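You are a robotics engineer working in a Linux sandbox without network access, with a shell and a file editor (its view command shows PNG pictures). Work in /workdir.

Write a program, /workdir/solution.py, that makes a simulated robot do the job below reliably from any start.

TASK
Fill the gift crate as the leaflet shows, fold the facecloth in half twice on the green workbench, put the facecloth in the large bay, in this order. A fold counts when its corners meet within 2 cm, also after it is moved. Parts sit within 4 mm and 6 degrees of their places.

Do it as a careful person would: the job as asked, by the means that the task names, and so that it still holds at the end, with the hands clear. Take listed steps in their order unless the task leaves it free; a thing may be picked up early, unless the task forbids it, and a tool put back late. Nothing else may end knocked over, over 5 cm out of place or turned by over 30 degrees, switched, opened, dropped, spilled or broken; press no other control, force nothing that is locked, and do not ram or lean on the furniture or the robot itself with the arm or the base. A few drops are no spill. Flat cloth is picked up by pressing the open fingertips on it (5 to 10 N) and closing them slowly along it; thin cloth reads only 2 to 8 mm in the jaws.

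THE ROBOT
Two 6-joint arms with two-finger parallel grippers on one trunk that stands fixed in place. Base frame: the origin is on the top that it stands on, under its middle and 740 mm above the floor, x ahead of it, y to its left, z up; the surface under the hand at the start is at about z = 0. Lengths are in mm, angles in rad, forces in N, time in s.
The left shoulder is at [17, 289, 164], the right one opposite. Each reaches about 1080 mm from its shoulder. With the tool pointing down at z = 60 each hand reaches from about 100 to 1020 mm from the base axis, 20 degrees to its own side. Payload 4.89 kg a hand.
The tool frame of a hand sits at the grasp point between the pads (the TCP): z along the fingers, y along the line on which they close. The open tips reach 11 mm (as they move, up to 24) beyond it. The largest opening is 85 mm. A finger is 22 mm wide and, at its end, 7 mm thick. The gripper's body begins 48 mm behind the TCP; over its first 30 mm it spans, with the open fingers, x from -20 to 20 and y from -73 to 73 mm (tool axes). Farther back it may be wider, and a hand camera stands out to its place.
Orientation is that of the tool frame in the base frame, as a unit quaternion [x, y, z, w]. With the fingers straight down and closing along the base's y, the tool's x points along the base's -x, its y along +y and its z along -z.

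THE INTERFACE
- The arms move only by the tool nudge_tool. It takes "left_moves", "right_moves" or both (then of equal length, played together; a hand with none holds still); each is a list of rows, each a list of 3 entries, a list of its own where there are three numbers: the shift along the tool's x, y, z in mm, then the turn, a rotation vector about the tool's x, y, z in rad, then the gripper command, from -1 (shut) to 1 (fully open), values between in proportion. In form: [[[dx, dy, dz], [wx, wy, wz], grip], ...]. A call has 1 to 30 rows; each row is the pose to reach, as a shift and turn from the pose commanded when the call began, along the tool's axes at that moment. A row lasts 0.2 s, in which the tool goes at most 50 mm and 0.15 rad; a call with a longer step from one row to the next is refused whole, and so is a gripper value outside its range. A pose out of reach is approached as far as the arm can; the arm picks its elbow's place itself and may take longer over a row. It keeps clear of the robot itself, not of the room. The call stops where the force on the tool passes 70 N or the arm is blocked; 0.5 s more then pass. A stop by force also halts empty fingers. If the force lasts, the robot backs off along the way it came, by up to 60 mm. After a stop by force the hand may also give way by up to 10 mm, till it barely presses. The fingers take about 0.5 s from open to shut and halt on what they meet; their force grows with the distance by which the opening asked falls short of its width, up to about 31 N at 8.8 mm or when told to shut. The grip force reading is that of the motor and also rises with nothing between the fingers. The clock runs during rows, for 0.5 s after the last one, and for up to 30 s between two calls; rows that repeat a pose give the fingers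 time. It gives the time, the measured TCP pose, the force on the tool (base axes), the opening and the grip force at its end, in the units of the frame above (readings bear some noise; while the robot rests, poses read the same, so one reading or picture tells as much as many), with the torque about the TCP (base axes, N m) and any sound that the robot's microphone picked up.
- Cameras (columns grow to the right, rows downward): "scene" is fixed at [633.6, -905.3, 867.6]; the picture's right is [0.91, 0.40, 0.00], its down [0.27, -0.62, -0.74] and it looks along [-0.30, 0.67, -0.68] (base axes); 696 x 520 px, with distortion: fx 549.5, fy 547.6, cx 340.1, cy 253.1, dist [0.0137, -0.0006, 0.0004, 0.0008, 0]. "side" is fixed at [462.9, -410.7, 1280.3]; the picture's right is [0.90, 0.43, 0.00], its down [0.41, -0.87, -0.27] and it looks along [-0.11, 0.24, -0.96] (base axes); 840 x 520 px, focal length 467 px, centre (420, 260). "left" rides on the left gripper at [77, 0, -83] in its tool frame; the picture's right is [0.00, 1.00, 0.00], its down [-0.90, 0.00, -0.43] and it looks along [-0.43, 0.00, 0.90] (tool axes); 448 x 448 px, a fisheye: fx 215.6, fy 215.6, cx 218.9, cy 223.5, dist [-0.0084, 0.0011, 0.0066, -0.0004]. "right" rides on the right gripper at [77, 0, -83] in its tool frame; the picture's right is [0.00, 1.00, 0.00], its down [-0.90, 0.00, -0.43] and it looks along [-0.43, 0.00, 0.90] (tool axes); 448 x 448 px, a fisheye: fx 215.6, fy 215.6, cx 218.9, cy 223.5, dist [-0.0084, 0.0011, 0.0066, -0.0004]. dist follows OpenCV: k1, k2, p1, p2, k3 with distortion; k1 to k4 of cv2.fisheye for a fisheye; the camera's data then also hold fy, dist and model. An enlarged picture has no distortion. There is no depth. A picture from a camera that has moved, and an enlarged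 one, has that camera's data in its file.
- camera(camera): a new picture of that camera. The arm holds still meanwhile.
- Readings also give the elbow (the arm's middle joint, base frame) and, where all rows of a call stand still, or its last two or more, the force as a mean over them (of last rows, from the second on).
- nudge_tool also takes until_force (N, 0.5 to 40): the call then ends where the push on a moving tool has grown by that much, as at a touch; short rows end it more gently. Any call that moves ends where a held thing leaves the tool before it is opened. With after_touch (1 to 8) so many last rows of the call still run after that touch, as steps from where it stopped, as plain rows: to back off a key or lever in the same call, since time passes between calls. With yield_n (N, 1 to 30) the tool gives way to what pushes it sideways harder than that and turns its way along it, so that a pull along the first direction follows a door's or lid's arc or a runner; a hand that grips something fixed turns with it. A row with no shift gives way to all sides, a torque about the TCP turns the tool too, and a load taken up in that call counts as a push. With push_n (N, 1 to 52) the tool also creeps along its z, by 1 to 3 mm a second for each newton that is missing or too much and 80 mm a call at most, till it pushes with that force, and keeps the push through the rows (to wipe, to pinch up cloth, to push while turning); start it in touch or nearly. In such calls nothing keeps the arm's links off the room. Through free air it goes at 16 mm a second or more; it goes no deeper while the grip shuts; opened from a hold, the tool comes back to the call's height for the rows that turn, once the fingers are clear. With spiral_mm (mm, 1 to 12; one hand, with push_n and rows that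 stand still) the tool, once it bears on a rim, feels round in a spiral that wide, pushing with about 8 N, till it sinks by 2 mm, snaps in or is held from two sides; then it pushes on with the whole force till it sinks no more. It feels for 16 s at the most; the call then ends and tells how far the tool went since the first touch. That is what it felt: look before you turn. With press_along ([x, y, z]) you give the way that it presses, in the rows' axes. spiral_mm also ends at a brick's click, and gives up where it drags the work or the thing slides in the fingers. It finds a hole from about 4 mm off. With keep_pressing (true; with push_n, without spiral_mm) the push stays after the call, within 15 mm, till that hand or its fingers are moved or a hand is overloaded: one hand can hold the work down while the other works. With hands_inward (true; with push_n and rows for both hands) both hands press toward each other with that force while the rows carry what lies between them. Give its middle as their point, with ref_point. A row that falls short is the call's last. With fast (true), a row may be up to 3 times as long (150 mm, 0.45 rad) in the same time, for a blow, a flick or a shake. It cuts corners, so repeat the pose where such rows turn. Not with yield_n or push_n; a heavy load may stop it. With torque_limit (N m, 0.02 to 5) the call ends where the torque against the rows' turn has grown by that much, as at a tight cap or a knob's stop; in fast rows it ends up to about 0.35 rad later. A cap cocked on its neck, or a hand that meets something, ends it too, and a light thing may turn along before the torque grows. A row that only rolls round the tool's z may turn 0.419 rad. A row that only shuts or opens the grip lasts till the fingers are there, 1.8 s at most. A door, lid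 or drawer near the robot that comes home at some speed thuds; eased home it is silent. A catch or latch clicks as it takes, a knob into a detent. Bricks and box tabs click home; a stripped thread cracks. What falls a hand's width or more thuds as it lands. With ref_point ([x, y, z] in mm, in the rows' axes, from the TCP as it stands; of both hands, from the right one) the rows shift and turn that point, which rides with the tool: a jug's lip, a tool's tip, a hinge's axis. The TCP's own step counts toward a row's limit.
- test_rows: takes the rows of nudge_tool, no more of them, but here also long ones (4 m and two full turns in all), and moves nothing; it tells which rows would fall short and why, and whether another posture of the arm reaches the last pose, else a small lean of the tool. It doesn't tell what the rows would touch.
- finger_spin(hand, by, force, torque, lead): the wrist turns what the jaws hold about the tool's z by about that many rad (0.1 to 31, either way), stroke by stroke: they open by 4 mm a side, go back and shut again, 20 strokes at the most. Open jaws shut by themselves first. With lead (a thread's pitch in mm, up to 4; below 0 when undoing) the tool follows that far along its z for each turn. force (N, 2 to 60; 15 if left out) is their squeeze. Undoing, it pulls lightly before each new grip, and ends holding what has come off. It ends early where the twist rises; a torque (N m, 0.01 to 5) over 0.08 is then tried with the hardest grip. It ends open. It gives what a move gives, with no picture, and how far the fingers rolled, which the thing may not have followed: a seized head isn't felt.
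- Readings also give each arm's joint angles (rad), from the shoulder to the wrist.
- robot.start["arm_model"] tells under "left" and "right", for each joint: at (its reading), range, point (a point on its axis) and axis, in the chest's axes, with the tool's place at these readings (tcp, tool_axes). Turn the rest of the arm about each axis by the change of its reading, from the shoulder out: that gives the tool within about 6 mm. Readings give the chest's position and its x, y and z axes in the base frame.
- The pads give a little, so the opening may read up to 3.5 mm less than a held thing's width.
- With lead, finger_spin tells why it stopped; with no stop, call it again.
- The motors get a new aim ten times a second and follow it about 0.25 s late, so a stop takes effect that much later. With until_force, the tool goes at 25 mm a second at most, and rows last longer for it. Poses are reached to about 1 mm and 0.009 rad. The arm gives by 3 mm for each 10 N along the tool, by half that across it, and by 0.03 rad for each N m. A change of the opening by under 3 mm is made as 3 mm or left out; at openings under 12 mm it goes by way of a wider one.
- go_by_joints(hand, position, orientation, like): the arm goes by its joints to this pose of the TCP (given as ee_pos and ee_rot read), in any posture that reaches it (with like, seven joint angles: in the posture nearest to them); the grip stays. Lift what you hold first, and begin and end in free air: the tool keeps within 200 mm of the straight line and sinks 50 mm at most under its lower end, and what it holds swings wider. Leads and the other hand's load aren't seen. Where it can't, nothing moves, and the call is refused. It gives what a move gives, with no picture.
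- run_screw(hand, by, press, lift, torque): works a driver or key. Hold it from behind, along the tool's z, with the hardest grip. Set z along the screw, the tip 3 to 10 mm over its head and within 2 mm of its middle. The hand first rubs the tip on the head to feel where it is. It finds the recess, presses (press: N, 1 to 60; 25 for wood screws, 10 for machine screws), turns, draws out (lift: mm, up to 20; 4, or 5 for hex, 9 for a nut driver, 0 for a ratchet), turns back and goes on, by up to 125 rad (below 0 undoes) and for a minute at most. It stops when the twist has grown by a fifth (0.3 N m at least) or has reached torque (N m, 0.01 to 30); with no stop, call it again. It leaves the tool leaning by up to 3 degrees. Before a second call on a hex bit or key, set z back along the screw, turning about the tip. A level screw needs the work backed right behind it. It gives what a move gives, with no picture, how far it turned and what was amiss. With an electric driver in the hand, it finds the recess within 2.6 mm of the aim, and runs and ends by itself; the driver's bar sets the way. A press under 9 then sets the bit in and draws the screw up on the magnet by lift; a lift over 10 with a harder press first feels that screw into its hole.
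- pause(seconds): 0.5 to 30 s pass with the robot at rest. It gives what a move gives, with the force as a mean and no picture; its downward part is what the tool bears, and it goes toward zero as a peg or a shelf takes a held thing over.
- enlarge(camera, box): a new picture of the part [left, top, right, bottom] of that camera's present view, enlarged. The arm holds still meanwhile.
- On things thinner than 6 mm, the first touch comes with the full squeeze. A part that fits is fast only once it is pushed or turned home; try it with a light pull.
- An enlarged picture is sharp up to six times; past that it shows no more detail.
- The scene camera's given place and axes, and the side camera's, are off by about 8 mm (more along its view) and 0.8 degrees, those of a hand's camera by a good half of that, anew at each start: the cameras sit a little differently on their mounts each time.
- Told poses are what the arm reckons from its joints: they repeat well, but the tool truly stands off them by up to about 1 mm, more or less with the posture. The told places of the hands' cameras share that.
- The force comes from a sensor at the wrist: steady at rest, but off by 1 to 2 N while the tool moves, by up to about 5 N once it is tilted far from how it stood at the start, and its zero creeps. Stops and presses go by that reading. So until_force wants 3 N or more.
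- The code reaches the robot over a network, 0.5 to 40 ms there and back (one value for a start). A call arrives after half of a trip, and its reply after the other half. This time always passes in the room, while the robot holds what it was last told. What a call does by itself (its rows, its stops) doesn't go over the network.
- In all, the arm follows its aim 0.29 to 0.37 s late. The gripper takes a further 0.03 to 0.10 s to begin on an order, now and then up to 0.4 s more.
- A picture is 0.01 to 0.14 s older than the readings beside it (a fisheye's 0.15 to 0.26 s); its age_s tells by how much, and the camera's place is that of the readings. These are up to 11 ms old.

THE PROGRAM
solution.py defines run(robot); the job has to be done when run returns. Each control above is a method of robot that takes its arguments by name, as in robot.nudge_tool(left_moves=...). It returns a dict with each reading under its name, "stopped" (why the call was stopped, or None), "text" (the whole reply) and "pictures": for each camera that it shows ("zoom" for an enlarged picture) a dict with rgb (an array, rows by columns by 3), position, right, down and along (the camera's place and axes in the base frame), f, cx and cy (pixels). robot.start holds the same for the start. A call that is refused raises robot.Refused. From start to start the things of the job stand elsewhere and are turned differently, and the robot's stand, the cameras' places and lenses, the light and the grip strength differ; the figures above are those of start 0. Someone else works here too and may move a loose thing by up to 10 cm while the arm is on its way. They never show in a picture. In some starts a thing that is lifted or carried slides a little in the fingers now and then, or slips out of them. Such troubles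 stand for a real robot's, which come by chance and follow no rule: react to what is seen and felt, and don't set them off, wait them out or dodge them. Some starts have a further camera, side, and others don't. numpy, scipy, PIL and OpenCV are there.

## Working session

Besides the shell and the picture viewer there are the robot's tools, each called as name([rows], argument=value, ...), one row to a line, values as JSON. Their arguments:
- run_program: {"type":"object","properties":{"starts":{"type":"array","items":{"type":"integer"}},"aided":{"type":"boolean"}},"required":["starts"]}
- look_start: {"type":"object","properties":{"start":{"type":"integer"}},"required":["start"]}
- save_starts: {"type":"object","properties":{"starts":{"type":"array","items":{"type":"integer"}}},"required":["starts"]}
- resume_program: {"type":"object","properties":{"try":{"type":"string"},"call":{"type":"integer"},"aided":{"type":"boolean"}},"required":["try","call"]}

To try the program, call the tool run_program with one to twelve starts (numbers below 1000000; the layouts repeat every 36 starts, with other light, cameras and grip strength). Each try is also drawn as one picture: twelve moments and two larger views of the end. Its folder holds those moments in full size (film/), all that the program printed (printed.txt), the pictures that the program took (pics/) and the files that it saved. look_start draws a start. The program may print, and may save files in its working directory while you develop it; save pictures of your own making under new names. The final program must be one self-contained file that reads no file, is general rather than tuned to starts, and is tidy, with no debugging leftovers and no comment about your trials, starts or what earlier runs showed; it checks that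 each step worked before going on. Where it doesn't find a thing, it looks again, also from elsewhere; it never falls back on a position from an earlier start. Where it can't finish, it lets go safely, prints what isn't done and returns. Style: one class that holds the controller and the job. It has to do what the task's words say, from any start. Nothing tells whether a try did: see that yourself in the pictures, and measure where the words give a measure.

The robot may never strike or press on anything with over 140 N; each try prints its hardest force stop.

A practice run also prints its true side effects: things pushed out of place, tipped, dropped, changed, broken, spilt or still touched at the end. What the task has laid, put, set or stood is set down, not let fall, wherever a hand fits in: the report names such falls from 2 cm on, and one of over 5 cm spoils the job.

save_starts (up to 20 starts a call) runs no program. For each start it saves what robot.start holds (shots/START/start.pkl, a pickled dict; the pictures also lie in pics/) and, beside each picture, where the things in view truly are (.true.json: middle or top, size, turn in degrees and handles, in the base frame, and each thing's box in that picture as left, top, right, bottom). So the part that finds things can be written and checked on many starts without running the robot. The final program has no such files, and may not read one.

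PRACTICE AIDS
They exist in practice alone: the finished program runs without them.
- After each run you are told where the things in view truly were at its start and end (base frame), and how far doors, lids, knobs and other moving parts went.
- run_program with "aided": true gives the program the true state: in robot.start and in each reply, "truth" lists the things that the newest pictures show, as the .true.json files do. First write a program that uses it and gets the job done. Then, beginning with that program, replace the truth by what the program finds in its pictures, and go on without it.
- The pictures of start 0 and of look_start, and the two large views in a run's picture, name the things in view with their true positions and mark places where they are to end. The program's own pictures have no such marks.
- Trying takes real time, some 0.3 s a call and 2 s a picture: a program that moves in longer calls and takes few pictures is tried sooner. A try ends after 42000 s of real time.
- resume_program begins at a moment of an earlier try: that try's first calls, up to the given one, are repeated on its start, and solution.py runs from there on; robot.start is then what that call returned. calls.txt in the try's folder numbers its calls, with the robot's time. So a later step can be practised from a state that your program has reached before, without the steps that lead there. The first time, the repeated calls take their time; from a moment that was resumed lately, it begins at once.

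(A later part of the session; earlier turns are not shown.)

run_program(starts=[124,125,126,127,128,129,130,131,132,133,134,135])

```text
start 124: the program ran to its end; ended at 951 s after 586 calls; force stops 0; side effects: none; picture: runs/066_start124/film.png
truly, at the start (base frame, mm): pine gift crate middle [566.0, -22.0, 20.0], turned 88.0 degrees; long divider middle [550.0, -183.0, 26.0], turned 180.0 degrees; short divider middle [649.0, -240.0, 26.0], turned 90.0 degrees; short divider middle [583.0, -240.0, 26.0], turned 90.0 degrees; short divider middle [517.0, -240.0, 26.0], turned 90.0 degrees; short divider middle [451.0, -240.0, 26.0], turned 90.0 degrees; pink serum bottle middle [370.0, -257.0, 42.0], turned 1.0 degrees; teal toner flask middle [490.0, -375.0, 56.0], turned -71.0 degrees; orange sun lotion bottle middle [652.0, -451.0, 43.0], turned 91.0 degrees; purple night cream jar middle [591.0, -465.0, 28.0], turned 105.0 degrees; blue cleanser bottle middle [600.0, -310.0, 47.0], turned 180.0 degrees; facecloth middle [577.0, 327.0, 25.0], its own corners [[524.0, 279.0, 3.0], [619.0, 303.0, 3.0], [660.0, 452.0, 3.0], [509.0, 289.0, 3.0]], 28% lying open; green workbench top [350.0, 80.0, 0.0], turned 90.0 degrees; large bay top [593.0, -23.0, 5.0], turned 88.0 degrees; board of gift parts middle [550.0, -280.0, 8.0], turned 90.0 degrees; gift set leaflet middle [225.0, -65.0, 133.0], turned 86.0 degrees
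truly, at the end (base frame, mm): pine gift crate middle [565.0, -21.0, 20.0], turned 88.0 degrees; long divider middle [494.0, -19.0, 23.0], turned -92.0 degrees; short divider middle [469.0, 8.0, 23.0], turned -2.0 degrees; short divider middle [468.0, -43.0, 23.0], turned -2.0 degrees; short divider middle [466.0, -92.0, 23.0], turned -2.0 degrees; short divider middle [471.0, 57.0, 23.0], turned -2.0 degrees; pink serum bottle middle [465.0, -117.0, 47.0], turned 95.0 degrees; teal toner flask middle [467.0, -68.0, 53.0], turned 32.0 degrees; orange sun lotion bottle middle [468.0, -17.0, 48.0], turned 149.0 degrees; purple night cream jar middle [470.0, 31.0, 33.0], turned -152.0 degrees; blue cleanser bottle middle [472.0, 81.0, 44.0], turned -85.0 degrees; facecloth middle [599.0, -20.0, 18.0], its own corners [[536.0, 60.0, 19.0], [542.0, 57.0, 14.0], [535.0, 62.0, 8.0], [536.0, 50.0, 28.0]], 25% lying open; green workbench top [350.0, 80.0, 0.0], turned 90.0 degrees; large bay top [592.0, -22.0, 5.0], turned 88.0 degrees; board of gift parts middle [550.0, -280.0, 8.0], turned 90.0 degrees
Trying again: the right arm was stopped: stopped in row 4 (right hand): the held thing left the tool; the commanded pose is now the measured one
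The job is done.

start 125: the program ran to its end; ended at 975 s after 599 calls; force stops 0; side effects: none; picture: runs/066_start125/film.png
truly, at the start (base frame, mm): pine gift crate middle [562.0, -142.0, 20.0], turned 87.0 degrees; long divider middle [476.0, -608.0, 18.0], turned 162.0 degrees; short divider middle [649.0, -390.0, 26.0], turned 90.0 degrees; short divider middle [583.0, -390.0, 26.0], turned 90.0 degrees; short divider middle [517.0, -390.0, 26.0], turned 90.0 degrees; short divider middle [451.0, -390.0, 26.0], turned 90.0 degrees; pink serum bottle middle [319.0, -455.0, 42.0], turned 150.0 degrees; teal toner flask middle [669.0, -625.0, 48.0], turned -161.0 degrees; orange sun lotion bottle middle [658.0, -450.0, 51.0], turned -174.0 degrees; purple night cream jar middle [500.0, -460.0, 36.0], turned 180.0 degrees; blue cleanser bottle middle [600.0, -460.0, 47.0], turned 180.0 degrees; facecloth middle [530.0, 206.0, 24.0], its own corners [[522.0, 131.0, 3.0], [588.0, 218.0, 3.0], [510.0, 361.0, 3.0], [496.0, 124.0, 3.0]], 30% lying open; green workbench top [350.0, -70.0, 0.0], turned 90.0 degrees; large bay top [589.0, -143.0, 5.0], turned 87.0 degrees; board of gift parts middle [550.0, -430.0, 8.0], turned 90.0 degrees; gift set leaflet middle [268.0, -194.0, 133.0], turned 93.0 degrees
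truly, at the end (base frame, mm): pine gift crate middle [561.0, -142.0, 20.0], turned 87.0 degrees; long divider middle [490.0, -139.0, 23.0], turned -93.0 degrees; short divider middle [469.0, -63.0, 23.0], turned 177.0 degrees; short divider middle [466.0, -113.0, 23.0], turned 177.0 degrees; short divider middle [463.0, -163.0, 23.0], turned 177.0 degrees; short divider middle [461.0, -213.0, 23.0], turned 177.0 degrees; pink serum bottle middle [460.0, -237.0, 47.0], turned -74.0 degrees; teal toner flask middle [461.0, -188.0, 53.0], turned 74.0 degrees; orange sun lotion bottle middle [465.0, -137.0, 48.0], turned -73.0 degrees; purple night cream jar middle [468.0, -87.0, 33.0], turned -58.0 degrees; blue cleanser bottle middle [469.0, -37.0, 44.0], turned -73.0 degrees; facecloth middle [590.0, -136.0, 19.0], its own corners [[522.0, -62.0, 18.0], [530.0, -67.0, 14.0], [522.0, -61.0, 8.0], [525.0, -67.0, 33.0]], 24% lying open; green workbench top [350.0, -70.0, 0.0], turned 90.0 degrees; large bay top [588.0, -144.0, 5.0], turned 87.0 degrees; board of gift parts middle [550.0, -430.0, 8.0], turned 90.0 degrees
Trying again: the right arm was stopped: stopped in row 14 (right hand): the held thing left the tool; the commanded pose is now the measured one
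The job is done.

start 126: the program ran to its end; ended at 1012 s after 645 calls; force stops 0; side effects: none; picture: runs/066_start126/film.png
truly, at the start (base frame, mm): pine gift crate middle [561.0, 6.0, 20.0], turned 95.0 degrees; long divider middle [550.0, -183.0, 26.0], turned 180.0 degrees; short divider middle [649.0, -240.0, 26.0], turned 90.0 degrees; short divider middle [583.0, -240.0, 26.0], turned 90.0 degrees; short divider middle [517.0, -240.0, 26.0], turned 90.0 degrees; short divider middle [451.0, -240.0, 26.0], turned 90.0 degrees; pink serum bottle middle [706.0, -240.0, 42.0], turned 46.0 degrees; teal toner flask middle [349.0, -435.0, 48.0], turned -169.0 degrees; orange sun lotion bottle middle [506.0, -462.0, 43.0], turned -22.0 degrees; purple night cream jar middle [357.0, -295.0, 21.0], turned 96.0 degrees; blue cleanser bottle middle [600.0, -310.0, 47.0], turned 180.0 degrees; facecloth middle [562.0, 361.0, 26.0], its own corners [[509.0, 312.0, 3.0], [614.0, 340.0, 3.0], [627.0, 498.0, 3.0], [462.0, 320.0, 5.0]], 30% lying open; green workbench top [350.0, 80.0, 0.0], turned 90.0 degrees; large bay top [588.0, 9.0, 5.0], turned 95.0 degrees; board of gift parts middle [550.0, -280.0, 8.0], turned 90.0 degrees; gift set leaflet middle [236.0, -32.0, 133.0], turned 95.0 degrees
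truly, at the end (base frame, mm): pine gift crate middle [561.0, 7.0, 20.0], turned 95.0 degrees; long divider middle [490.0, 0.0, 23.0], turned -85.0 degrees; short divider middle [458.0, 73.0, 23.0], turned 5.0 degrees; short divider middle [463.0, 22.0, 23.0], turned 5.0 degrees; short divider middle [467.0, -27.0, 23.0], turned 5.0 degrees; short divider middle [471.0, -77.0, 23.0], turned 5.0 degrees; pink serum bottle middle [473.0, -102.0, 47.0], turned 132.0 degrees; teal toner flask middle [470.0, -50.0, 53.0], turned -63.0 degrees; orange sun lotion bottle middle [465.0, -2.0, 48.0], turned -100.0 degrees; purple night cream jar middle [461.0, 46.0, 33.0], turned -21.0 degrees; blue cleanser bottle middle [455.0, 97.0, 44.0], turned -74.0 degrees; facecloth middle [588.0, 14.0, 18.0], its own corners [[514.0, 91.0, 13.0], [514.0, 77.0, 13.0], [515.0, 75.0, 8.0], [517.0, 78.0, 32.0]], 26% lying open; green workbench top [350.0, 80.0, 0.0], turned 90.0 degrees; large bay top [588.0, 9.0, 5.0], turned 95.0 degrees
Trying again: the right arm was stopped: stopped in row 4 (right hand): the held thing left the tool; the commanded pose is now the measured one
Trying again: the right arm was stopped: stopped in row 4 (right hand): the held thing left the tool; the commanded pose is now the measured one
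The job is done.

start 127: the program ran to its end; ended at 817 s after 521 calls; force stops 0; side effects: none; picture: runs/066_start127/film.png
truly, at the start (base frame, mm): pine gift crate middle [561.0, -7.0, 20.0], turned 93.0 degrees; long divider middle [550.0, -183.0, 26.0], turned 180.0 degrees; short divider middle [649.0, -240.0, 26.0], turned 90.0 degrees; short divider middle [583.0, -240.0, 26.0], turned 90.0 degrees; short divider middle [517.0, -240.0, 26.0], turned 90.0 degrees; short divider middle [451.0, -240.0, 26.0], turned 90.0 degrees; pink serum bottle middle [427.0, -447.0, 42.0], turned -153.0 degrees; teal toner flask middle [709.0, -332.0, 48.0], turned -52.0 degrees; orange sun lotion bottle middle [484.0, -299.0, 51.0], turned -90.0 degrees; purple night cream jar middle [363.0, -337.0, 28.0], turned 17.0 degrees; blue cleanser bottle middle [600.0, -310.0, 47.0], turned 180.0 degrees; facecloth middle [465.0, 292.0, 24.0], its own corners [[436.0, 232.0, 3.0], [515.0, 288.0, 3.0], [500.0, 444.0, 3.0], [422.0, 233.0, 3.0]], 31% lying open; green workbench top [350.0, 80.0, 0.0], turned 90.0 degrees; large bay top [588.0, -5.0, 5.0], turned 93.0 degrees; board of gift parts middle [550.0, -280.0, 8.0], turned 90.0 degrees; gift set leaflet middle [251.0, -19.0, 133.0], turned 93.0 degrees
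truly, at the end (base frame, mm): pine gift crate middle [561.0, -6.0, 20.0], turned 93.0 degrees; long divider middle [489.0, -10.0, 23.0], turned -87.0 degrees; short divider middle [466.0, -36.0, 23.0], turned 3.0 degrees; short divider middle [460.0, 64.0, 23.0], turned -177.0 degrees; short divider middle [463.0, 14.0, 23.0], turned 3.0 degrees; short divider middle [468.0, -86.0, 23.0], turned 3.0 degrees; pink serum bottle middle [469.0, -110.0, 47.0], turned -38.0 degrees; teal toner flask middle [467.0, -61.0, 53.0], turned 48.0 degrees; orange sun lotion bottle middle [464.0, -11.0, 48.0], turned 6.0 degrees; purple night cream jar middle [462.0, 38.0, 33.0], turned 108.0 degrees; blue cleanser bottle middle [459.0, 88.0, 44.0], turned -96.0 degrees; facecloth middle [588.0, 4.0, 19.0], its own corners [[514.0, 71.0, 18.0], [519.0, 66.0, 14.0], [516.0, 77.0, 8.0], [513.0, 66.0, 33.0]], 25% lying open; green workbench top [350.0, 80.0, 0.0], turned 90.0 degrees; large bay top [588.0, -5.0, 5.0], turned 93.0 degrees
The job is done.

start 128: the program ran to its end; ended at 2176 s after 1326 calls; force stops 0; side effects: none; picture: runs/066_start128/film.png
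truly, at the start (base frame, mm): pine gift crate middle [507.0, -56.0, 20.0], turned 91.0 degrees; long divider middle [500.0, -233.0, 26.0], turned 180.0 degrees; short divider middle [599.0, -290.0, 26.0], turned 90.0 degrees; short divider middle [533.0, -290.0, 26.0], turned 90.0 degrees; short divider middle [467.0, -290.0, 26.0], turned 90.0 degrees; short divider middle [401.0, -290.0, 26.0], turned 90.0 degrees; pink serum bottle middle [697.0, -360.0, 19.0], turned 92.0 degrees; teal toner flask middle [236.0, -476.0, 48.0], turned 33.0 degrees; orange sun lotion bottle middle [566.0, -494.0, 43.0], turned 138.0 degrees; purple night cream jar middle [434.0, -431.0, 36.0], turned 44.0 degrees; blue cleanser bottle middle [550.0, -360.0, 47.0], turned 180.0 degrees; facecloth middle [453.0, 341.0, 26.0], its own corners [[423.0, 279.0, 3.0], [501.0, 338.0, 3.0], [479.0, 498.0, 3.0], [408.0, 271.0, 3.0]], 28% lying open; green workbench top [300.0, 30.0, 0.0], turned 90.0 degrees; large bay top [534.0, -55.0, 5.0], turned 91.0 degrees; board of gift parts middle [500.0, -330.0, 8.0], turned 90.0 degrees
truly, at the end (base frame, mm): pine gift crate middle [497.0, -61.0, 20.0], turned 87.0 degrees; long divider middle [426.0, -58.0, 23.0], turned 87.0 degrees; short divider middle [404.0, 18.0, 23.0], turned -2.0 degrees; short divider middle [402.0, -32.0, 23.0], turned -3.0 degrees; short divider middle [398.0, -132.0, 23.0], turned -3.0 degrees; short divider middle [400.0, -82.0, 23.0], turned 177.0 degrees; pink serum bottle middle [397.0, -157.0, 47.0], turned -153.0 degrees; teal toner flask middle [398.0, -107.0, 53.0], turned -171.0 degrees; orange sun lotion bottle middle [401.0, -57.0, 48.0], turned -118.0 degrees; purple night cream jar middle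 [404.0, -7.0, 33.0], turned 149.0 degrees; blue cleanser bottle middle [405.0, 43.0, 44.0], turned -93.0 degrees; facecloth middle [520.0, -58.0, 18.0], its own corners [[445.0, 9.0, 14.0], [451.0, 13.0, 8.0], [452.0, 3.0, 26.0], [448.0, 15.0, 18.0]], 26% lying open; green workbench top [300.0, 30.0, 0.0], turned 90.0 degrees; large bay top [524.0, -62.0, 5.0], turned 87.0 degrees; board of gift parts middle [498.0, -330.0, 8.0], turned 90.0 degrees
Trying again: the right arm was stopped: stopped in row 4 (right hand): the held thing left the tool; the commanded pose is now the measured one
Trying again: the right arm was stopped: stopped in row 7 (right hand): the held thing left the tool; the commanded pose is now the measured one
Trying again: the fingers did not get the long divider
Trying again: the short divider cannot be made out in the fingers
Trying again: the other hand cannot get at the part as it was held
Trying again: the short divider is not seen in its place
Trying again: the short divider has swung in the fingers
Trying again: the other hand cannot get at the part as it was held
Trying again: the short divider has swung in the fingers
Trying again: the other hand cannot get at the part as it was held
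Trying again: the short divider has swung in the fingers
Trying again: the right arm was stopped: stopped in row 1 (right hand): the held thing left the tool; the commanded pose is now the measured one
Trying again: the left arm was stopped: stopped in row 5 (left hand): the held thing left the tool; the commanded pose is now the measured one
Trying again: the right arm was stopped: it cannot get there
Trying again: the right arm was stopped: it cannot get there
The job is done.

start 129: the program ran to its end; ended at 1400 s after 878 calls; force stops 0; side effects: none; picture: runs/066_start129/film.png
truly, at the start (base frame, mm): pine gift crate middle [496.0, -58.0, 20.0], turned 91.0 degrees; long divider middle [500.0, -233.0, 26.0], turned 180.0 degrees; short divider middle [599.0, -290.0, 26.0], turned 90.0 degrees; short divider middle [533.0, -290.0, 26.0], turned 90.0 degrees; short divider middle [467.0, -290.0, 26.0], turned 90.0 degrees; short divider middle [401.0, -290.0, 26.0], turned 90.0 degrees; pink serum bottle middle [395.0, -511.0, 42.0], turned -135.0 degrees; teal toner flask middle [310.0, -489.0, 48.0], turned -170.0 degrees; orange sun lotion bottle middle [610.0, -379.0, 51.0], turned -31.0 degrees; purple night cream jar middle [534.0, -520.0, 28.0], turned -1.0 degrees; blue cleanser bottle middle [550.0, -360.0, 47.0], turned -180.0 degrees; facecloth middle [412.0, 285.0, 25.0], its own corners [[384.0, 222.0, 6.0], [466.0, 284.0, 3.0], [430.0, 443.0, 3.0], [362.0, 217.0, 3.0]], 29% lying open; green workbench top [300.0, 30.0, 0.0], turned 90.0 degrees; large bay top [523.0, -57.0, 5.0], turned 91.0 degrees; board of gift parts middle [500.0, -330.0, 8.0], turned 90.0 degrees
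truly, at the end (base frame, mm): pine gift crate middle [497.0, -58.0, 20.0], turned 91.0 degrees; long divider middle [425.0, -59.0, 23.0], turned 91.0 degrees; short divider middle [398.0, 15.0, 23.0], turned -179.0 degrees; short divider middle [399.0, -35.0, 23.0], turned -179.0 degrees; short divider middle [400.0, -84.0, 23.0], turned -179.0 degrees; short divider middle [402.0, -134.0, 23.0], turned -179.0 degrees; pink serum bottle middle [401.0, -158.0, 47.0], turned -1.0 degrees; teal toner flask middle [402.0, -109.0, 53.0], turned -43.0 degrees; orange sun lotion bottle middle [400.0, -59.0, 48.0], turned 65.0 degrees; purple night cream jar middle [400.0, -9.0, 33.0], turned 108.0 degrees; blue cleanser bottle middle [399.0, 40.0, 44.0], turned -84.0 degrees; facecloth middle [521.0, -55.0, 18.0], its own corners [[446.0, 17.0, 17.0], [453.0, 10.0, 13.0], [449.0, 7.0, 8.0], [449.0, 15.0, 31.0]], 26% lying open; green workbench top [300.0, 30.0, 0.0], turned 90.0 degrees; large bay top [524.0, -57.0, 5.0], turned 91.0 degrees; board of gift parts middle [502.0, -330.0, 8.0], turned 90.0 degrees
Trying again: the right arm was stopped: stopped in row 8 (right hand): the held thing left the tool; the commanded pose is now the measured one
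Trying again: the fingers did not get the long divider
Trying again: the fingers did not get the long divider
Trying again: the fingers did not get the long divider
Trying again: the fingers did not get the long divider
Trying again: the fingers did not get the long divider
Trying again: the fingers did not get the long divider
Trying again: the fingers did not get the long divider
Trying again: the fingers did not get the long divider
Trying again: the fingers did not get the long divider
Trying again: the fingers did not get the long divider
Trying again: the right arm was stopped: stopped in row 4 (right hand): the held thing left the tool; the commanded pose is now the measured one
The job is done.

start 130: the program ran to its end; ended at 1884 s after 998 calls; force stops 0; side effects: none; picture: runs/066_start130/film.png
truly, at the start (base frame, mm): pine gift crate middle [540.0, -60.0, 20.0], turned 90.0 degrees; long divider middle [550.0, -233.0, 26.0], turned 180.0 degrees; short divider middle [649.0, -290.0, 26.0], turned 90.0 degrees; short divider middle [583.0, -290.0, 26.0], turned 90.0 degrees; short divider middle [517.0, -290.0, 26.0], turned 90.0 degrees; short divider middle [451.0, -290.0, 26.0], turned 90.0 degrees; pink serum bottle middle [374.0, -372.0, 42.0], turned -8.0 degrees; teal toner flask middle [532.0, -525.0, 48.0], turned 14.0 degrees; orange sun lotion bottle middle [637.0, -492.0, 43.0], turned -173.0 degrees; purple night cream jar middle [361.0, -504.0, 28.0], turned 62.0 degrees; blue cleanser bottle middle [600.0, -360.0, 47.0], turned -180.0 degrees; facecloth middle [436.0, 255.0, 26.0], its own corners [[393.0, 203.0, 5.0], [486.0, 247.0, 3.0], [484.0, 405.0, 3.0], [382.0, 199.0, 3.0]], 28% lying open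; green workbench top [350.0, 30.0, 0.0], turned 90.0 degrees; large bay top [567.0, -60.0, 5.0], turned 90.0 degrees; board of gift parts middle [550.0, -330.0, 8.0], turned 90.0 degrees; gift set leaflet middle [223.0, -109.0, 133.0], turned 83.0 degrees
truly, at the end (base frame, mm): pine gift crate middle [538.0, -61.0, 20.0], turned 90.0 degrees; long divider middle [467.0, -61.0, 23.0], turned -90.0 degrees; short divider middle [441.0, -36.0, 23.0], turned 0.0 degrees; short divider middle [441.0, 14.0, 23.0], turned -180.0 degrees; short divider middle [441.0, -86.0, 23.0], turned -180.0 degrees; short divider middle [441.0, -136.0, 23.0], turned 180.0 degrees; pink serum bottle middle [442.0, -162.0, 47.0], turned 109.0 degrees; teal toner flask middle [442.0, -110.0, 53.0], turned 128.0 degrees; orange sun lotion bottle middle [441.0, -61.0, 48.0], turned -66.0 degrees; purple night cream jar middle [441.0, -11.0, 33.0], turned -158.0 degrees; blue cleanser bottle middle [440.0, 39.0, 44.0], turned -86.0 degrees; facecloth middle [569.0, -57.0, 19.0], its own corners [[496.0, 10.0, 29.0], [497.0, 18.0, 21.0], [502.0, 13.0, 14.0], [506.0, 12.0, 8.0]], 26% lying open; green workbench top [350.0, 30.0, 0.0], turned 90.0 degrees; large bay top [565.0, -61.0, 5.0], turned 90.0 degrees; board of gift parts middle [550.0, -330.0, 8.0], turned 90.0 degrees
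The job is done.

start 131: the program ran to its end; ended at 1660 s after 904 calls; force stops 0; side effects: none; picture: runs/066_start131/film.png
truly, at the start (base frame, mm): pine gift crate middle [490.0, 40.0, 20.0], turned 90.0 degrees; long divider middle [662.0, -228.0, 18.0], turned 82.0 degrees; short divider middle [599.0, -190.0, 26.0], turned 90.0 degrees; short divider middle [533.0, -190.0, 26.0], turned 90.0 degrees; short divider middle [467.0, -190.0, 26.0], turned 90.0 degrees; short divider middle [401.0, -190.0, 26.0], turned 90.0 degrees; pink serum bottle middle [480.0, -280.0, 50.0], turned -142.0 degrees; teal toner flask middle [578.0, -321.0, 56.0], turned -42.0 degrees; orange sun lotion bottle middle [340.0, -242.0, 43.0], turned 106.0 degrees; purple night cream jar middle [517.0, -407.0, 28.0], turned -27.0 degrees; blue cleanser bottle middle [550.0, -260.0, 47.0], turned 180.0 degrees; facecloth middle [470.0, 445.0, 24.0], its own corners [[417.0, 398.0, 3.0], [514.0, 417.0, 3.0], [558.0, 570.0, 3.0], [409.0, 404.0, 3.0]], 29% lying open; green workbench top [300.0, 130.0, 0.0], turned 90.0 degrees; large bay top [517.0, 40.0, 5.0], turned 90.0 degrees; board of gift parts middle [500.0, -230.0, 8.0], turned 90.0 degrees
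truly, at the end (base frame, mm): pine gift crate middle [487.0, 42.0, 20.0], turned 90.0 degrees; long divider middle [415.0, 42.0, 23.0], turned 90.0 degrees; short divider middle [391.0, 117.0, 23.0], turned -1.0 degrees; short divider middle [390.0, 67.0, 23.0], turned -1.0 degrees; short divider middle [389.0, -33.0, 23.0], turned 0.0 degrees; short divider middle [390.0, 17.0, 23.0], turned -1.0 degrees; pink serum bottle middle [389.0, -58.0, 47.0], turned -47.0 degrees; teal toner flask middle [389.0, -8.0, 53.0], turned 79.0 degrees; orange sun lotion bottle middle [390.0, 42.0, 48.0], turned -174.0 degrees; purple night cream jar middle [391.0, 92.0, 33.0], turned 78.0 degrees; blue cleanser bottle middle [390.0, 142.0, 44.0], turned -91.0 degrees; facecloth middle [562.0, 48.0, 28.0], its own corners [[486.0, 100.0, 12.0], [491.0, 104.0, 20.0], [484.0, 107.0, 27.0], [499.0, 105.0, 8.0]], 21% lying open; green workbench top [300.0, 130.0, 0.0], turned 90.0 degrees; large bay top [514.0, 42.0, 5.0], turned 90.0 degrees; board of gift parts middle [500.0, -230.0, 8.0], turned 90.0 degrees
The job is done.

start 132: the program ran to its end; ended at 801 s after 522 calls; force stops 0; side effects: none; picture: runs/066_start132/film.png
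truly, at the start (base frame, mm): pine gift crate middle [540.0, -10.0, 20.0], turned 90.0 degrees; long divider middle [550.0, -183.0, 26.0], turned 180.0 degrees; short divider middle [649.0, -240.0, 26.0], turned 90.0 degrees; short divider middle [583.0, -240.0, 26.0], turned 90.0 degrees; short divider middle [517.0, -240.0, 26.0], turned 90.0 degrees; short divider middle [451.0, -240.0, 26.0], turned 90.0 degrees; pink serum bottle middle [708.0, -371.0, 42.0], turned -160.0 degrees; teal toner flask middle [713.0, -222.0, 48.0], turned 0.0 degrees; orange sun lotion bottle middle [662.0, -441.0, 43.0], turned -53.0 degrees; purple night cream jar middle [378.0, -456.0, 28.0], turned 125.0 degrees; blue cleanser bottle middle [600.0, -310.0, 47.0], turned 180.0 degrees; facecloth middle [455.0, 352.0, 24.0], its own corners [[447.0, 275.0, 3.0], [510.0, 358.0, 3.0], [438.0, 508.0, 3.0], [423.0, 267.0, 3.0]], 30% lying open; green workbench top [350.0, 80.0, 0.0], turned 90.0 degrees; large bay top [567.0, -10.0, 5.0], turned 90.0 degrees; board of gift parts middle [550.0, -280.0, 8.0], turned 90.0 degrees; gift set leaflet middle [238.0, -45.0, 133.0], turned 107.0 degrees
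truly, at the end (base frame, mm): pine gift crate middle [540.0, -10.0, 20.0], turned 90.0 degrees; long divider middle [469.0, -9.0, 23.0], turned -90.0 degrees; short divider middle [443.0, 66.0, 23.0], turned -180.0 degrees; short divider middle [443.0, 15.0, 23.0], turned 0.0 degrees; short divider middle [443.0, -34.0, 23.0], turned 0.0 degrees; short divider middle [443.0, -85.0, 23.0], turned 0.0 degrees; pink serum bottle middle [443.0, -108.0, 47.0], turned -94.0 degrees; teal toner flask middle [443.0, -59.0, 53.0], turned 87.0 degrees; orange sun lotion bottle middle [443.0, -10.0, 48.0], turned 57.0 degrees; purple night cream jar middle [443.0, 40.0, 33.0], turned -126.0 degrees; blue cleanser bottle middle [444.0, 90.0, 44.0], turned -95.0 degrees; facecloth middle [566.0, -9.0, 18.0], its own corners [[492.0, 64.0, 19.0], [498.0, 62.0, 13.0], [497.0, 56.0, 8.0], [499.0, 63.0, 33.0]], 26% lying open; green workbench top [350.0, 80.0, 0.0], turned 90.0 degrees; large bay top [567.0, -10.0, 5.0], turned 90.0 degrees
The job is done.

start 133: the program ran to its end; ended at 1068 s after 630 calls; force stops 0; side effects: none; picture: runs/066_start133/film.png
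truly, at the start (base frame, mm): pine gift crate middle [511.0, -44.0, 20.0], turned 90.0 degrees; long divider middle [553.0, -515.0, 18.0], turned -19.0 degrees; short divider middle [599.0, -290.0, 26.0], turned 90.0 degrees; short divider middle [533.0, -290.0, 26.0], turned 90.0 degrees; short divider middle [467.0, -290.0, 26.0], turned 90.0 degrees; short divider middle [401.0, -290.0, 26.0], turned 90.0 degrees; pink serum bottle middle [322.0, -355.0, 42.0], turned -130.0 degrees; teal toner flask middle [254.0, -453.0, 48.0], turned -1.0 degrees; orange sun lotion bottle middle [673.0, -362.0, 43.0], turned -174.0 degrees; purple night cream jar middle [451.0, -419.0, 36.0], turned -63.0 degrees; blue cleanser bottle middle [550.0, -360.0, 47.0], turned -180.0 degrees; facecloth middle [423.0, 347.0, 24.0], its own corners [[392.0, 289.0, 7.0], [480.0, 341.0, 3.0], [455.0, 502.0, 3.0], [369.0, 283.0, 3.0]], 30% lying open; green workbench top [300.0, 30.0, 0.0], turned 90.0 degrees; large bay top [538.0, -44.0, 5.0], turned 90.0 degrees; board of gift parts middle [500.0, -330.0, 8.0], turned 90.0 degrees; gift set leaflet middle [189.0, -101.0, 133.0], turned 90.0 degrees
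truly, at the end (base frame, mm): pine gift crate middle [509.0, -44.0, 20.0], turned 91.0 degrees; long divider middle [437.0, -44.0, 23.0], turned 91.0 degrees; short divider middle [412.0, 31.0, 23.0], turned 1.0 degrees; short divider middle [411.0, -20.0, 23.0], turned -179.0 degrees; short divider middle [412.0, -69.0, 23.0], turned 0.0 degrees; short divider middle [413.0, -119.0, 23.0], turned -180.0 degrees; pink serum bottle middle [414.0, -145.0, 47.0], turned -25.0 degrees; teal toner flask middle [412.0, -97.0, 53.0], turned 147.0 degrees; orange sun lotion bottle middle [412.0, -44.0, 48.0], turned -80.0 degrees; purple night cream jar middle [412.0, 5.0, 33.0], turned 55.0 degrees; blue cleanser bottle middle [411.0, 56.0, 44.0], turned -94.0 degrees; facecloth middle [536.0, -39.0, 18.0], its own corners [[466.0, 33.0, 19.0], [467.0, 30.0, 14.0], [464.0, 32.0, 8.0], [467.0, 28.0, 32.0]], 26% lying open; green workbench top [300.0, 30.0, 0.0], turned 90.0 degrees; large bay top [536.0, -43.0, 5.0], turned 91.0 degrees; board of gift parts middle [499.0, -330.0, 8.0], turned 90.0 degrees
Trying again: the hands cannot take the facecloth where it lies
The job is done.

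start 134: the program ran to its end; ended at 884 s after 548 calls; force stops 0; side effects: none; picture: runs/066_start134/film.png
truly, at the start (base frame, mm): pine gift crate middle [550.0, -95.0, 20.0], turned 92.0 degrees; long divider middle [550.0, -283.0, 26.0], turned 180.0 degrees; short divider middle [649.0, -340.0, 26.0], turned 90.0 degrees; short divider middle [583.0, -340.0, 26.0], turned 90.0 degrees; short divider middle [517.0, -340.0, 26.0], turned 90.0 degrees; short divider middle [451.0, -340.0, 26.0], turned 90.0 degrees; pink serum bottle middle [516.0, -440.0, 50.0], turned 169.0 degrees; teal toner flask middle [301.0, -380.0, 48.0], turned -17.0 degrees; orange sun lotion bottle middle [722.0, -501.0, 43.0], turned 134.0 degrees; purple night cream jar middle [367.0, -533.0, 28.0], turned -29.0 degrees; blue cleanser bottle middle [600.0, -410.0, 47.0], turned -180.0 degrees; facecloth middle [504.0, 291.0, 25.0], its own corners [[474.0, 231.0, 4.0], [553.0, 287.0, 3.0], [535.0, 448.0, 3.0], [453.0, 223.0, 3.0]], 30% lying open; green workbench top [350.0, -20.0, 0.0], turned 90.0 degrees; large bay top [577.0, -94.0, 5.0], turned 92.0 degrees; board of gift parts middle [550.0, -380.0, 8.0], turned 90.0 degrees; gift set leaflet middle [249.0, -118.0, 133.0], turned 82.0 degrees
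truly, at the end (base frame, mm): pine gift crate middle [548.0, -94.0, 20.0], turned 92.0 degrees; long divider middle [477.0, -97.0, 23.0], turned -88.0 degrees; short divider middle [449.0, -23.0, 23.0], turned -178.0 degrees; short divider middle [450.0, -73.0, 23.0], turned -178.0 degrees; short divider middle [453.0, -123.0, 23.0], turned -178.0 degrees; short divider middle [454.0, -173.0, 23.0], turned -178.0 degrees; pink serum bottle middle [455.0, -196.0, 47.0], turned -73.0 degrees; teal toner flask middle [454.0, -147.0, 53.0], turned 98.0 degrees; orange sun lotion bottle middle [451.0, -97.0, 48.0], turned -111.0 degrees; purple night cream jar middle [450.0, -48.0, 33.0], turned 104.0 degrees; blue cleanser bottle middle [448.0, 2.0, 44.0], turned -71.0 degrees; facecloth middle [577.0, -84.0, 18.0], its own corners [[517.0, -3.0, 20.0], [517.0, -3.0, 14.0], [510.0, -5.0, 8.0], [521.0, -14.0, 32.0]], 26% lying open; green workbench top [350.0, -20.0, 0.0], turned 90.0 degrees; large bay top [575.0, -94.0, 5.0], turned 92.0 degrees; board of gift parts middle [550.0, -380.0, 8.0], turned 90.0 degrees
The job is done.

start 135: the program ran to its end; ended at 2045 s after 1011 calls; force stops 0; side effects: none; picture: runs/066_start135/film.png
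truly, at the start (base frame, mm): pine gift crate middle [566.0, 8.0, 20.0], turned 79.0 degrees; long divider middle [550.0, -183.0, 26.0], turned 180.0 degrees; short divider middle [649.0, -240.0, 26.0], turned 90.0 degrees; short divider middle [583.0, -240.0, 26.0], turned 90.0 degrees; short divider middle [517.0, -240.0, 26.0], turned 90.0 degrees; short divider middle [451.0, -240.0, 26.0], turned 90.0 degrees; pink serum bottle middle [721.0, -348.0, 42.0], turned 18.0 degrees; teal toner flask middle [470.0, -387.0, 56.0], turned 104.0 degrees; orange sun lotion bottle middle [519.0, -299.0, 51.0], turned 103.0 degrees; purple night cream jar middle [637.0, -453.0, 28.0], turned 173.0 degrees; blue cleanser bottle middle [600.0, -310.0, 47.0], turned 180.0 degrees; facecloth middle [498.0, 372.0, 25.0], its own corners [[482.0, 307.0, 3.0], [551.0, 383.0, 3.0], [478.0, 514.0, 3.0], [460.0, 291.0, 3.0]], 29% lying open; green workbench top [350.0, 80.0, 0.0], turned 90.0 degrees; large bay top [593.0, 3.0, 5.0], turned 79.0 degrees; board of gift parts middle [550.0, -280.0, 8.0], turned 90.0 degrees; gift set leaflet middle [246.0, -35.0, 133.0], turned 81.0 degrees
truly, at the end (base frame, mm): pine gift crate middle [565.0, 8.0, 20.0], turned 79.0 degrees; long divider middle [495.0, 22.0, 23.0], turned -101.0 degrees; short divider middle [466.0, 2.0, 23.0], turned -11.0 degrees; short divider middle [484.0, 100.0, 23.0], turned -11.0 degrees; short divider middle [475.0, 51.0, 23.0], turned -11.0 degrees; short divider middle [455.0, -47.0, 23.0], turned -11.0 degrees; pink serum bottle middle [450.0, -71.0, 47.0], turned 99.0 degrees; teal toner flask middle [462.0, -22.0, 53.0], turned -159.0 degrees; orange sun lotion bottle middle [470.0, 26.0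, 48.0], turned 177.0 degrees; purple night cream jar middle [479.0, 77.0, 33.0], turned -87.0 degrees; blue cleanser bottle middle [489.0, 125.0, 44.0], turned -96.0 degrees; facecloth middle [588.0, 14.0, 19.0], its own corners [[529.0, 88.0, 14.0], [528.0, 97.0, 20.0], [525.0, 85.0, 25.0], [530.0, 96.0, 9.0]], 25% lying open; green workbench top [350.0, 80.0, 0.0], turned 90.0 degrees; large bay top [591.0, 3.0, 5.0], turned 79.0 degrees; board of gift parts middle [550.0, -280.0, 8.0], turned 90.0 degrees
Trying again: the hands cannot take the facecloth where it lies
The job is done.
```

```bash
cd /workdir; ls; ls runs | tail -15; cat runs/066_start131/printed.txt; wc -l solution.py
```

```text
__pycache__
exp
parts
parts_053
parts_054
parts_055
parts_056
parts_058
parts_059
parts_060
parts_064
parts_065
pics
runs
shots
solution.py
start0
tools
view
064_start121
064_start122
064_start123
066_start124
066_start125
066_start126
066_start127
066_start128
066_start129
066_start130
066_start131
066_start132
066_start133
066_start134
066_start135
The job is done.
2711 solution.py
```

View /workdir/runs/066_start131/film.png

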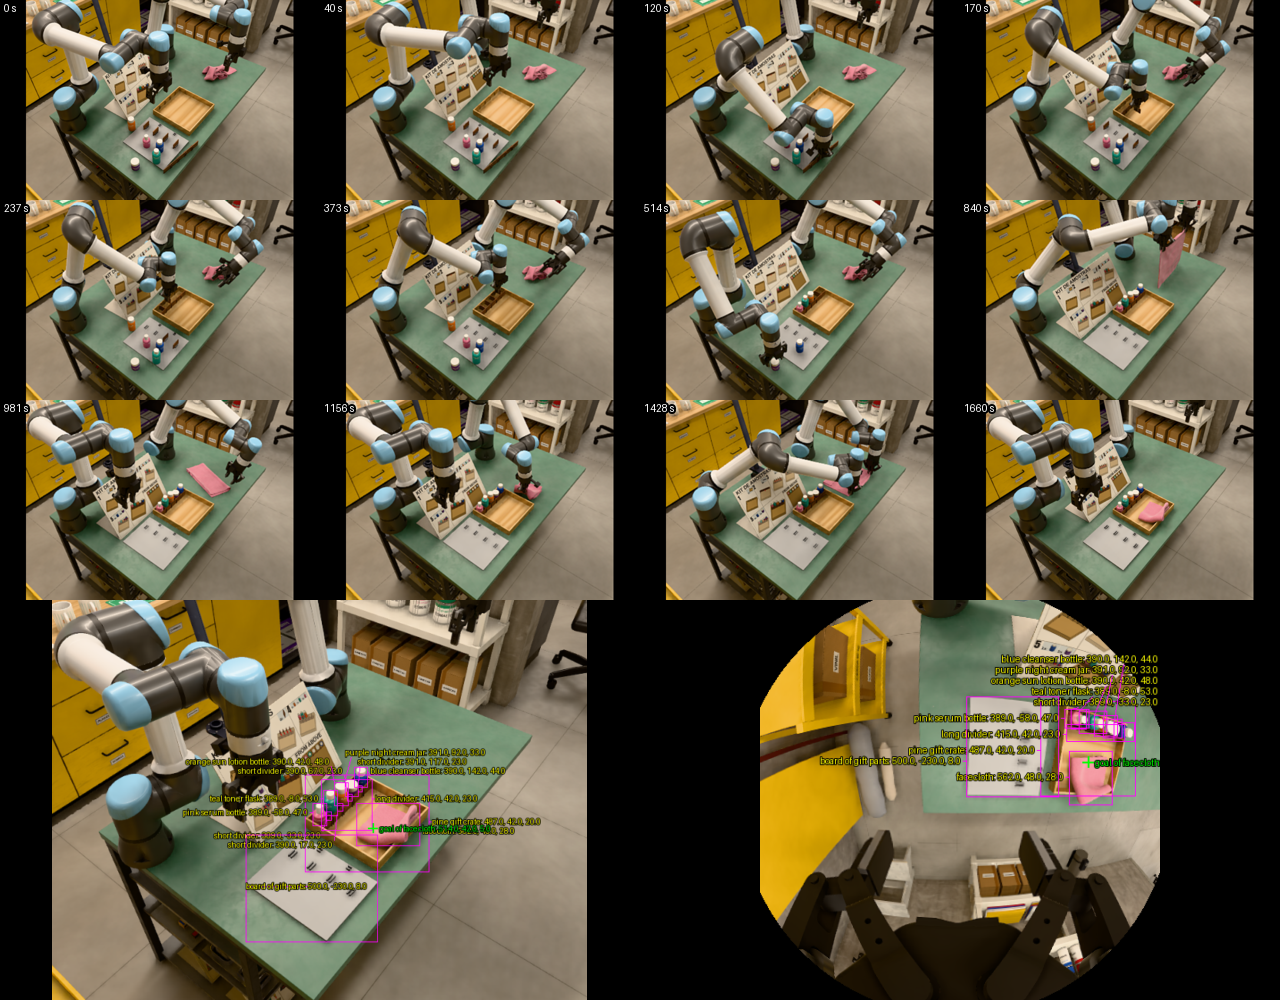

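```bash
cd /workdir; ls runs/066_start131/ runs/066_start131/film; ls runs/066_start131/pics | tail -30; tail -60 runs/066_start131/calls.txt | cut -c1-200; cat tools/mosaic_pics.py; grep -n "def " parts/40_cloth.py
```

```text
runs/066_start131/:
calls.txt
film
film.png
pics
printed.txt
solution.py

runs/066_start131/film:
00_0s.png
01_40s.png
02_120s.png
03_170s.png
04_237s.png
05_373s.png
06_514s.png
07_840s.png
08_981s.png
09_1156s.png
10_1428s.png
11_1660s.png
886_zoom.json
886_zoom.png
887_zoom.json
887_zoom.png
900_zoom.json
900_zoom.png
903_zoom.json
903_zoom.png
906_zoom.json
906_zoom.png
911_zoom.json
911_zoom.png
912_zoom.json
912_zoom.png
925_zoom.json
925_zoom.png
928_zoom.json
928_zoom.png
932_zoom.json
932_zoom.png
936_zoom.json
936_zoom.png
937_zoom.json
937_zoom.png
948_zoom.json
948_zoom.png
951_zoom.json
951_zoom.png
962_zoom.json
962_zoom.png
845 1529.0 s nudge_tool
846 1530.0 s pause
847 1530.0 s enlarge
848 1533.5 s nudge_tool
849 1539.0 s nudge_tool
850 1539.0 s test_rows
851 1540.0 s pause
852 1540.0 s enlarge
853 1540.1 s enlarge
854 1541.2 s nudge_tool
855 1543.4 s nudge_tool
856 1545.5 s nudge_tool
857 1554.2 s nudge_tool
858 1556.3 s nudge_tool
859 1559.1 s nudge_tool
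860 1560.6 s nudge_tool
861 1561.8 s nudge_tool
862 1564.5 s nudge_tool
863 1569.8 s nudge_tool
864 1573.2 s nudge_tool
865 1574.2 s pause
866 1574.2 s enlarge
867 1577.2 s nudge_tool
868 1578.2 s pause
869 1578.3 s enlarge
870 1583.7 s nudge_tool
871 1584.7 s pause
872 1584.7 s enlarge
873 1592.4 s nudge_tool
874 1592.4 s test_rows
875 1593.4 s pause
876 1593.5 s enlarge
877 1593.5 s enlarge
878 1594.6 s nudge_tool
879 1597.1 s nudge_tool
880 1601.2 s nudge_tool
881 1605.8 s nudge_tool
882 1610.1 s nudge_tool
883 1611.6 s nudge_tool
884 1613.4 s nudge_tool
885 1615.3 s nudge_tool
886 1617.7 s nudge_tool
887 1618.7 s pause
888 1618.7 s enlarge
889 1621.8 s nudge_tool
890 1622.8 s pause
891 1622.8 s enlarge
892 1629.8 s nudge_tool
893 1631.7 s nudge_tool
894 1635.6 s nudge_tool
895 1637.5 s nudge_tool
896 1640.6 s nudge_tool
897 1644.0 s nudge_tool
898 1645.9 s nudge_tool
899 1647.5 s nudge_tool
900 1652.1 s nudge_tool
901 1653.1 s pause
902 1653.1 s enlarge
903 1657.9 s nudge_tool
904 1660.0 s nudge_tool
import cv2, numpy as np, glob, sys
run=sys.argv[1]; ids=sys.argv[2:]
ims=[]
for i in ids:
    im=cv2.imread(glob.glob('/workdir/runs/%s/pics/%s_*.png'%(run,i))[0]); s=360/max(im.shape[:2]); im=cv2.resize(im,None,fx=s,fy=s,interpolation=cv2.INTER_AREA)
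    c=np.zeros((360,360,3),np.uint8); c[:im.shape[0],:im.shape[1]]=im; cv2.putText(c,i,(4,16),0,0.6,(0,255,255),2); ims.append(c)
while len(ims)%4: ims.append(np.zeros((360,360,3),np.uint8))
cv2.imwrite('/workdir/view/o.png',np.vstack([np.hstack(ims[i:i+4]) for i in range(0,len(ims),4)]))
4:    def find_cloth(self):
14:    def cloth_outline(self, view, level):
30:    def see_cloth(self, half=230.0, level=4.0):
44:    def tip(self, outline, index):
57:    def inner_angles(outline):
64:    def cloth_tips(self, outline):
70:    def neighbours(self, outline):
87:    def share(outline):
92:    def rectangle(outline):
101:    def pinch_place(self, tip, sense, inset):
107:    def pinch_pose(self, hand, place, along, lean, tilt, flip=0):
112:    def cloth_room(self, hand, pose):
115:    def leans(self, hand, place, along, free):
124:    def stance(self, places, flips):
136:    def stances(self, stations, flips):
153:    def edge(self, corners):
157:    def by_edge(self, edge, along=0.0, ahead=0.0, height=0.0):
160:    def moved_edge(self, edge, along=0.0, ahead=0.0, turn=0.0):
163:    def blend(self, first, second, share):
166:    def station(self, offsets, edge, ahead, height, tilt=0.0):
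172:    def plan_lead(self, stations, holding=False):
178:    def in_reach(self, stances):
190:    def begin_lead(self, plans, gap):
198:    def course(self, hand, stations, lean, flip):
206:    def steady_leads(self, stations):
218:    def station_room(self, places):
227:    def bench_free(self, line, depth):
233:    def lane_station(self, lane, width, along, height):
237:    def choose_lane(self):
252:    def strip_fits(self, hem):
256:    def strip_lines(self):
271:    def make_room_to_fold(self):
290:    def lead(self, stances, step=22.0):
297:    def carry(self, stances, step=22.0):
302:    def moved(self, stance, shift):
305:    def come_over(self, high, gap):
309:    def touch(self, low):
315:    def work_jaws(self, hands, gap, still, **options):
325:    def release_path(self, line, ahead, height, way=1.0):
329:    def lay_down(self, stances):
335:    def spread_path(self, width, shorter=0.0):
342:    def spread_plans(self, pairs, peel):
360:    def spread(self, pairs, peel):
386:    def into_lane(self, outline, outward):
396:    def tug_plans(self, ways):
404:    def tug(self, ways):
413:    def let_cloth_go(self):
428:    def corner_near(self, view, guess, outward, level=4.0):
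440:    def top_corner(self, view, corner, ways, level):
462:    def see_corner(self, corners, number, level):
474:    def see_ends(self, hands, ends, level, within):
487:    def ahead_of(self, line, width, depth):
491:    def free_hem(self, outline):
500:    def hem_stations(self, stops, slack=0.0):
504:    def return_path(self, hem):
509:    def return_stances(self, ends):
515:    def landing_path(self, line):
520:    def first_folds(self, ends):
529:    def land(self, line, stances):
543:    def first_fold(self, ends):
559:    def second_folds(self, corners):
569:    def second_fold(self, corners):
586:    def facing(self, outline, way):
591:    def as_tips(self, first, second):
596:    def fold_twice(self, hem, allowed):
626:    def fold_cloth(self):
653:    def put_away_plans(self, corners):
665:    def put_away(self, corners):
679:    def crate_depth(self, points, half, middle=0.0):
684:    def place_cloth(self, corners, allowed):
```

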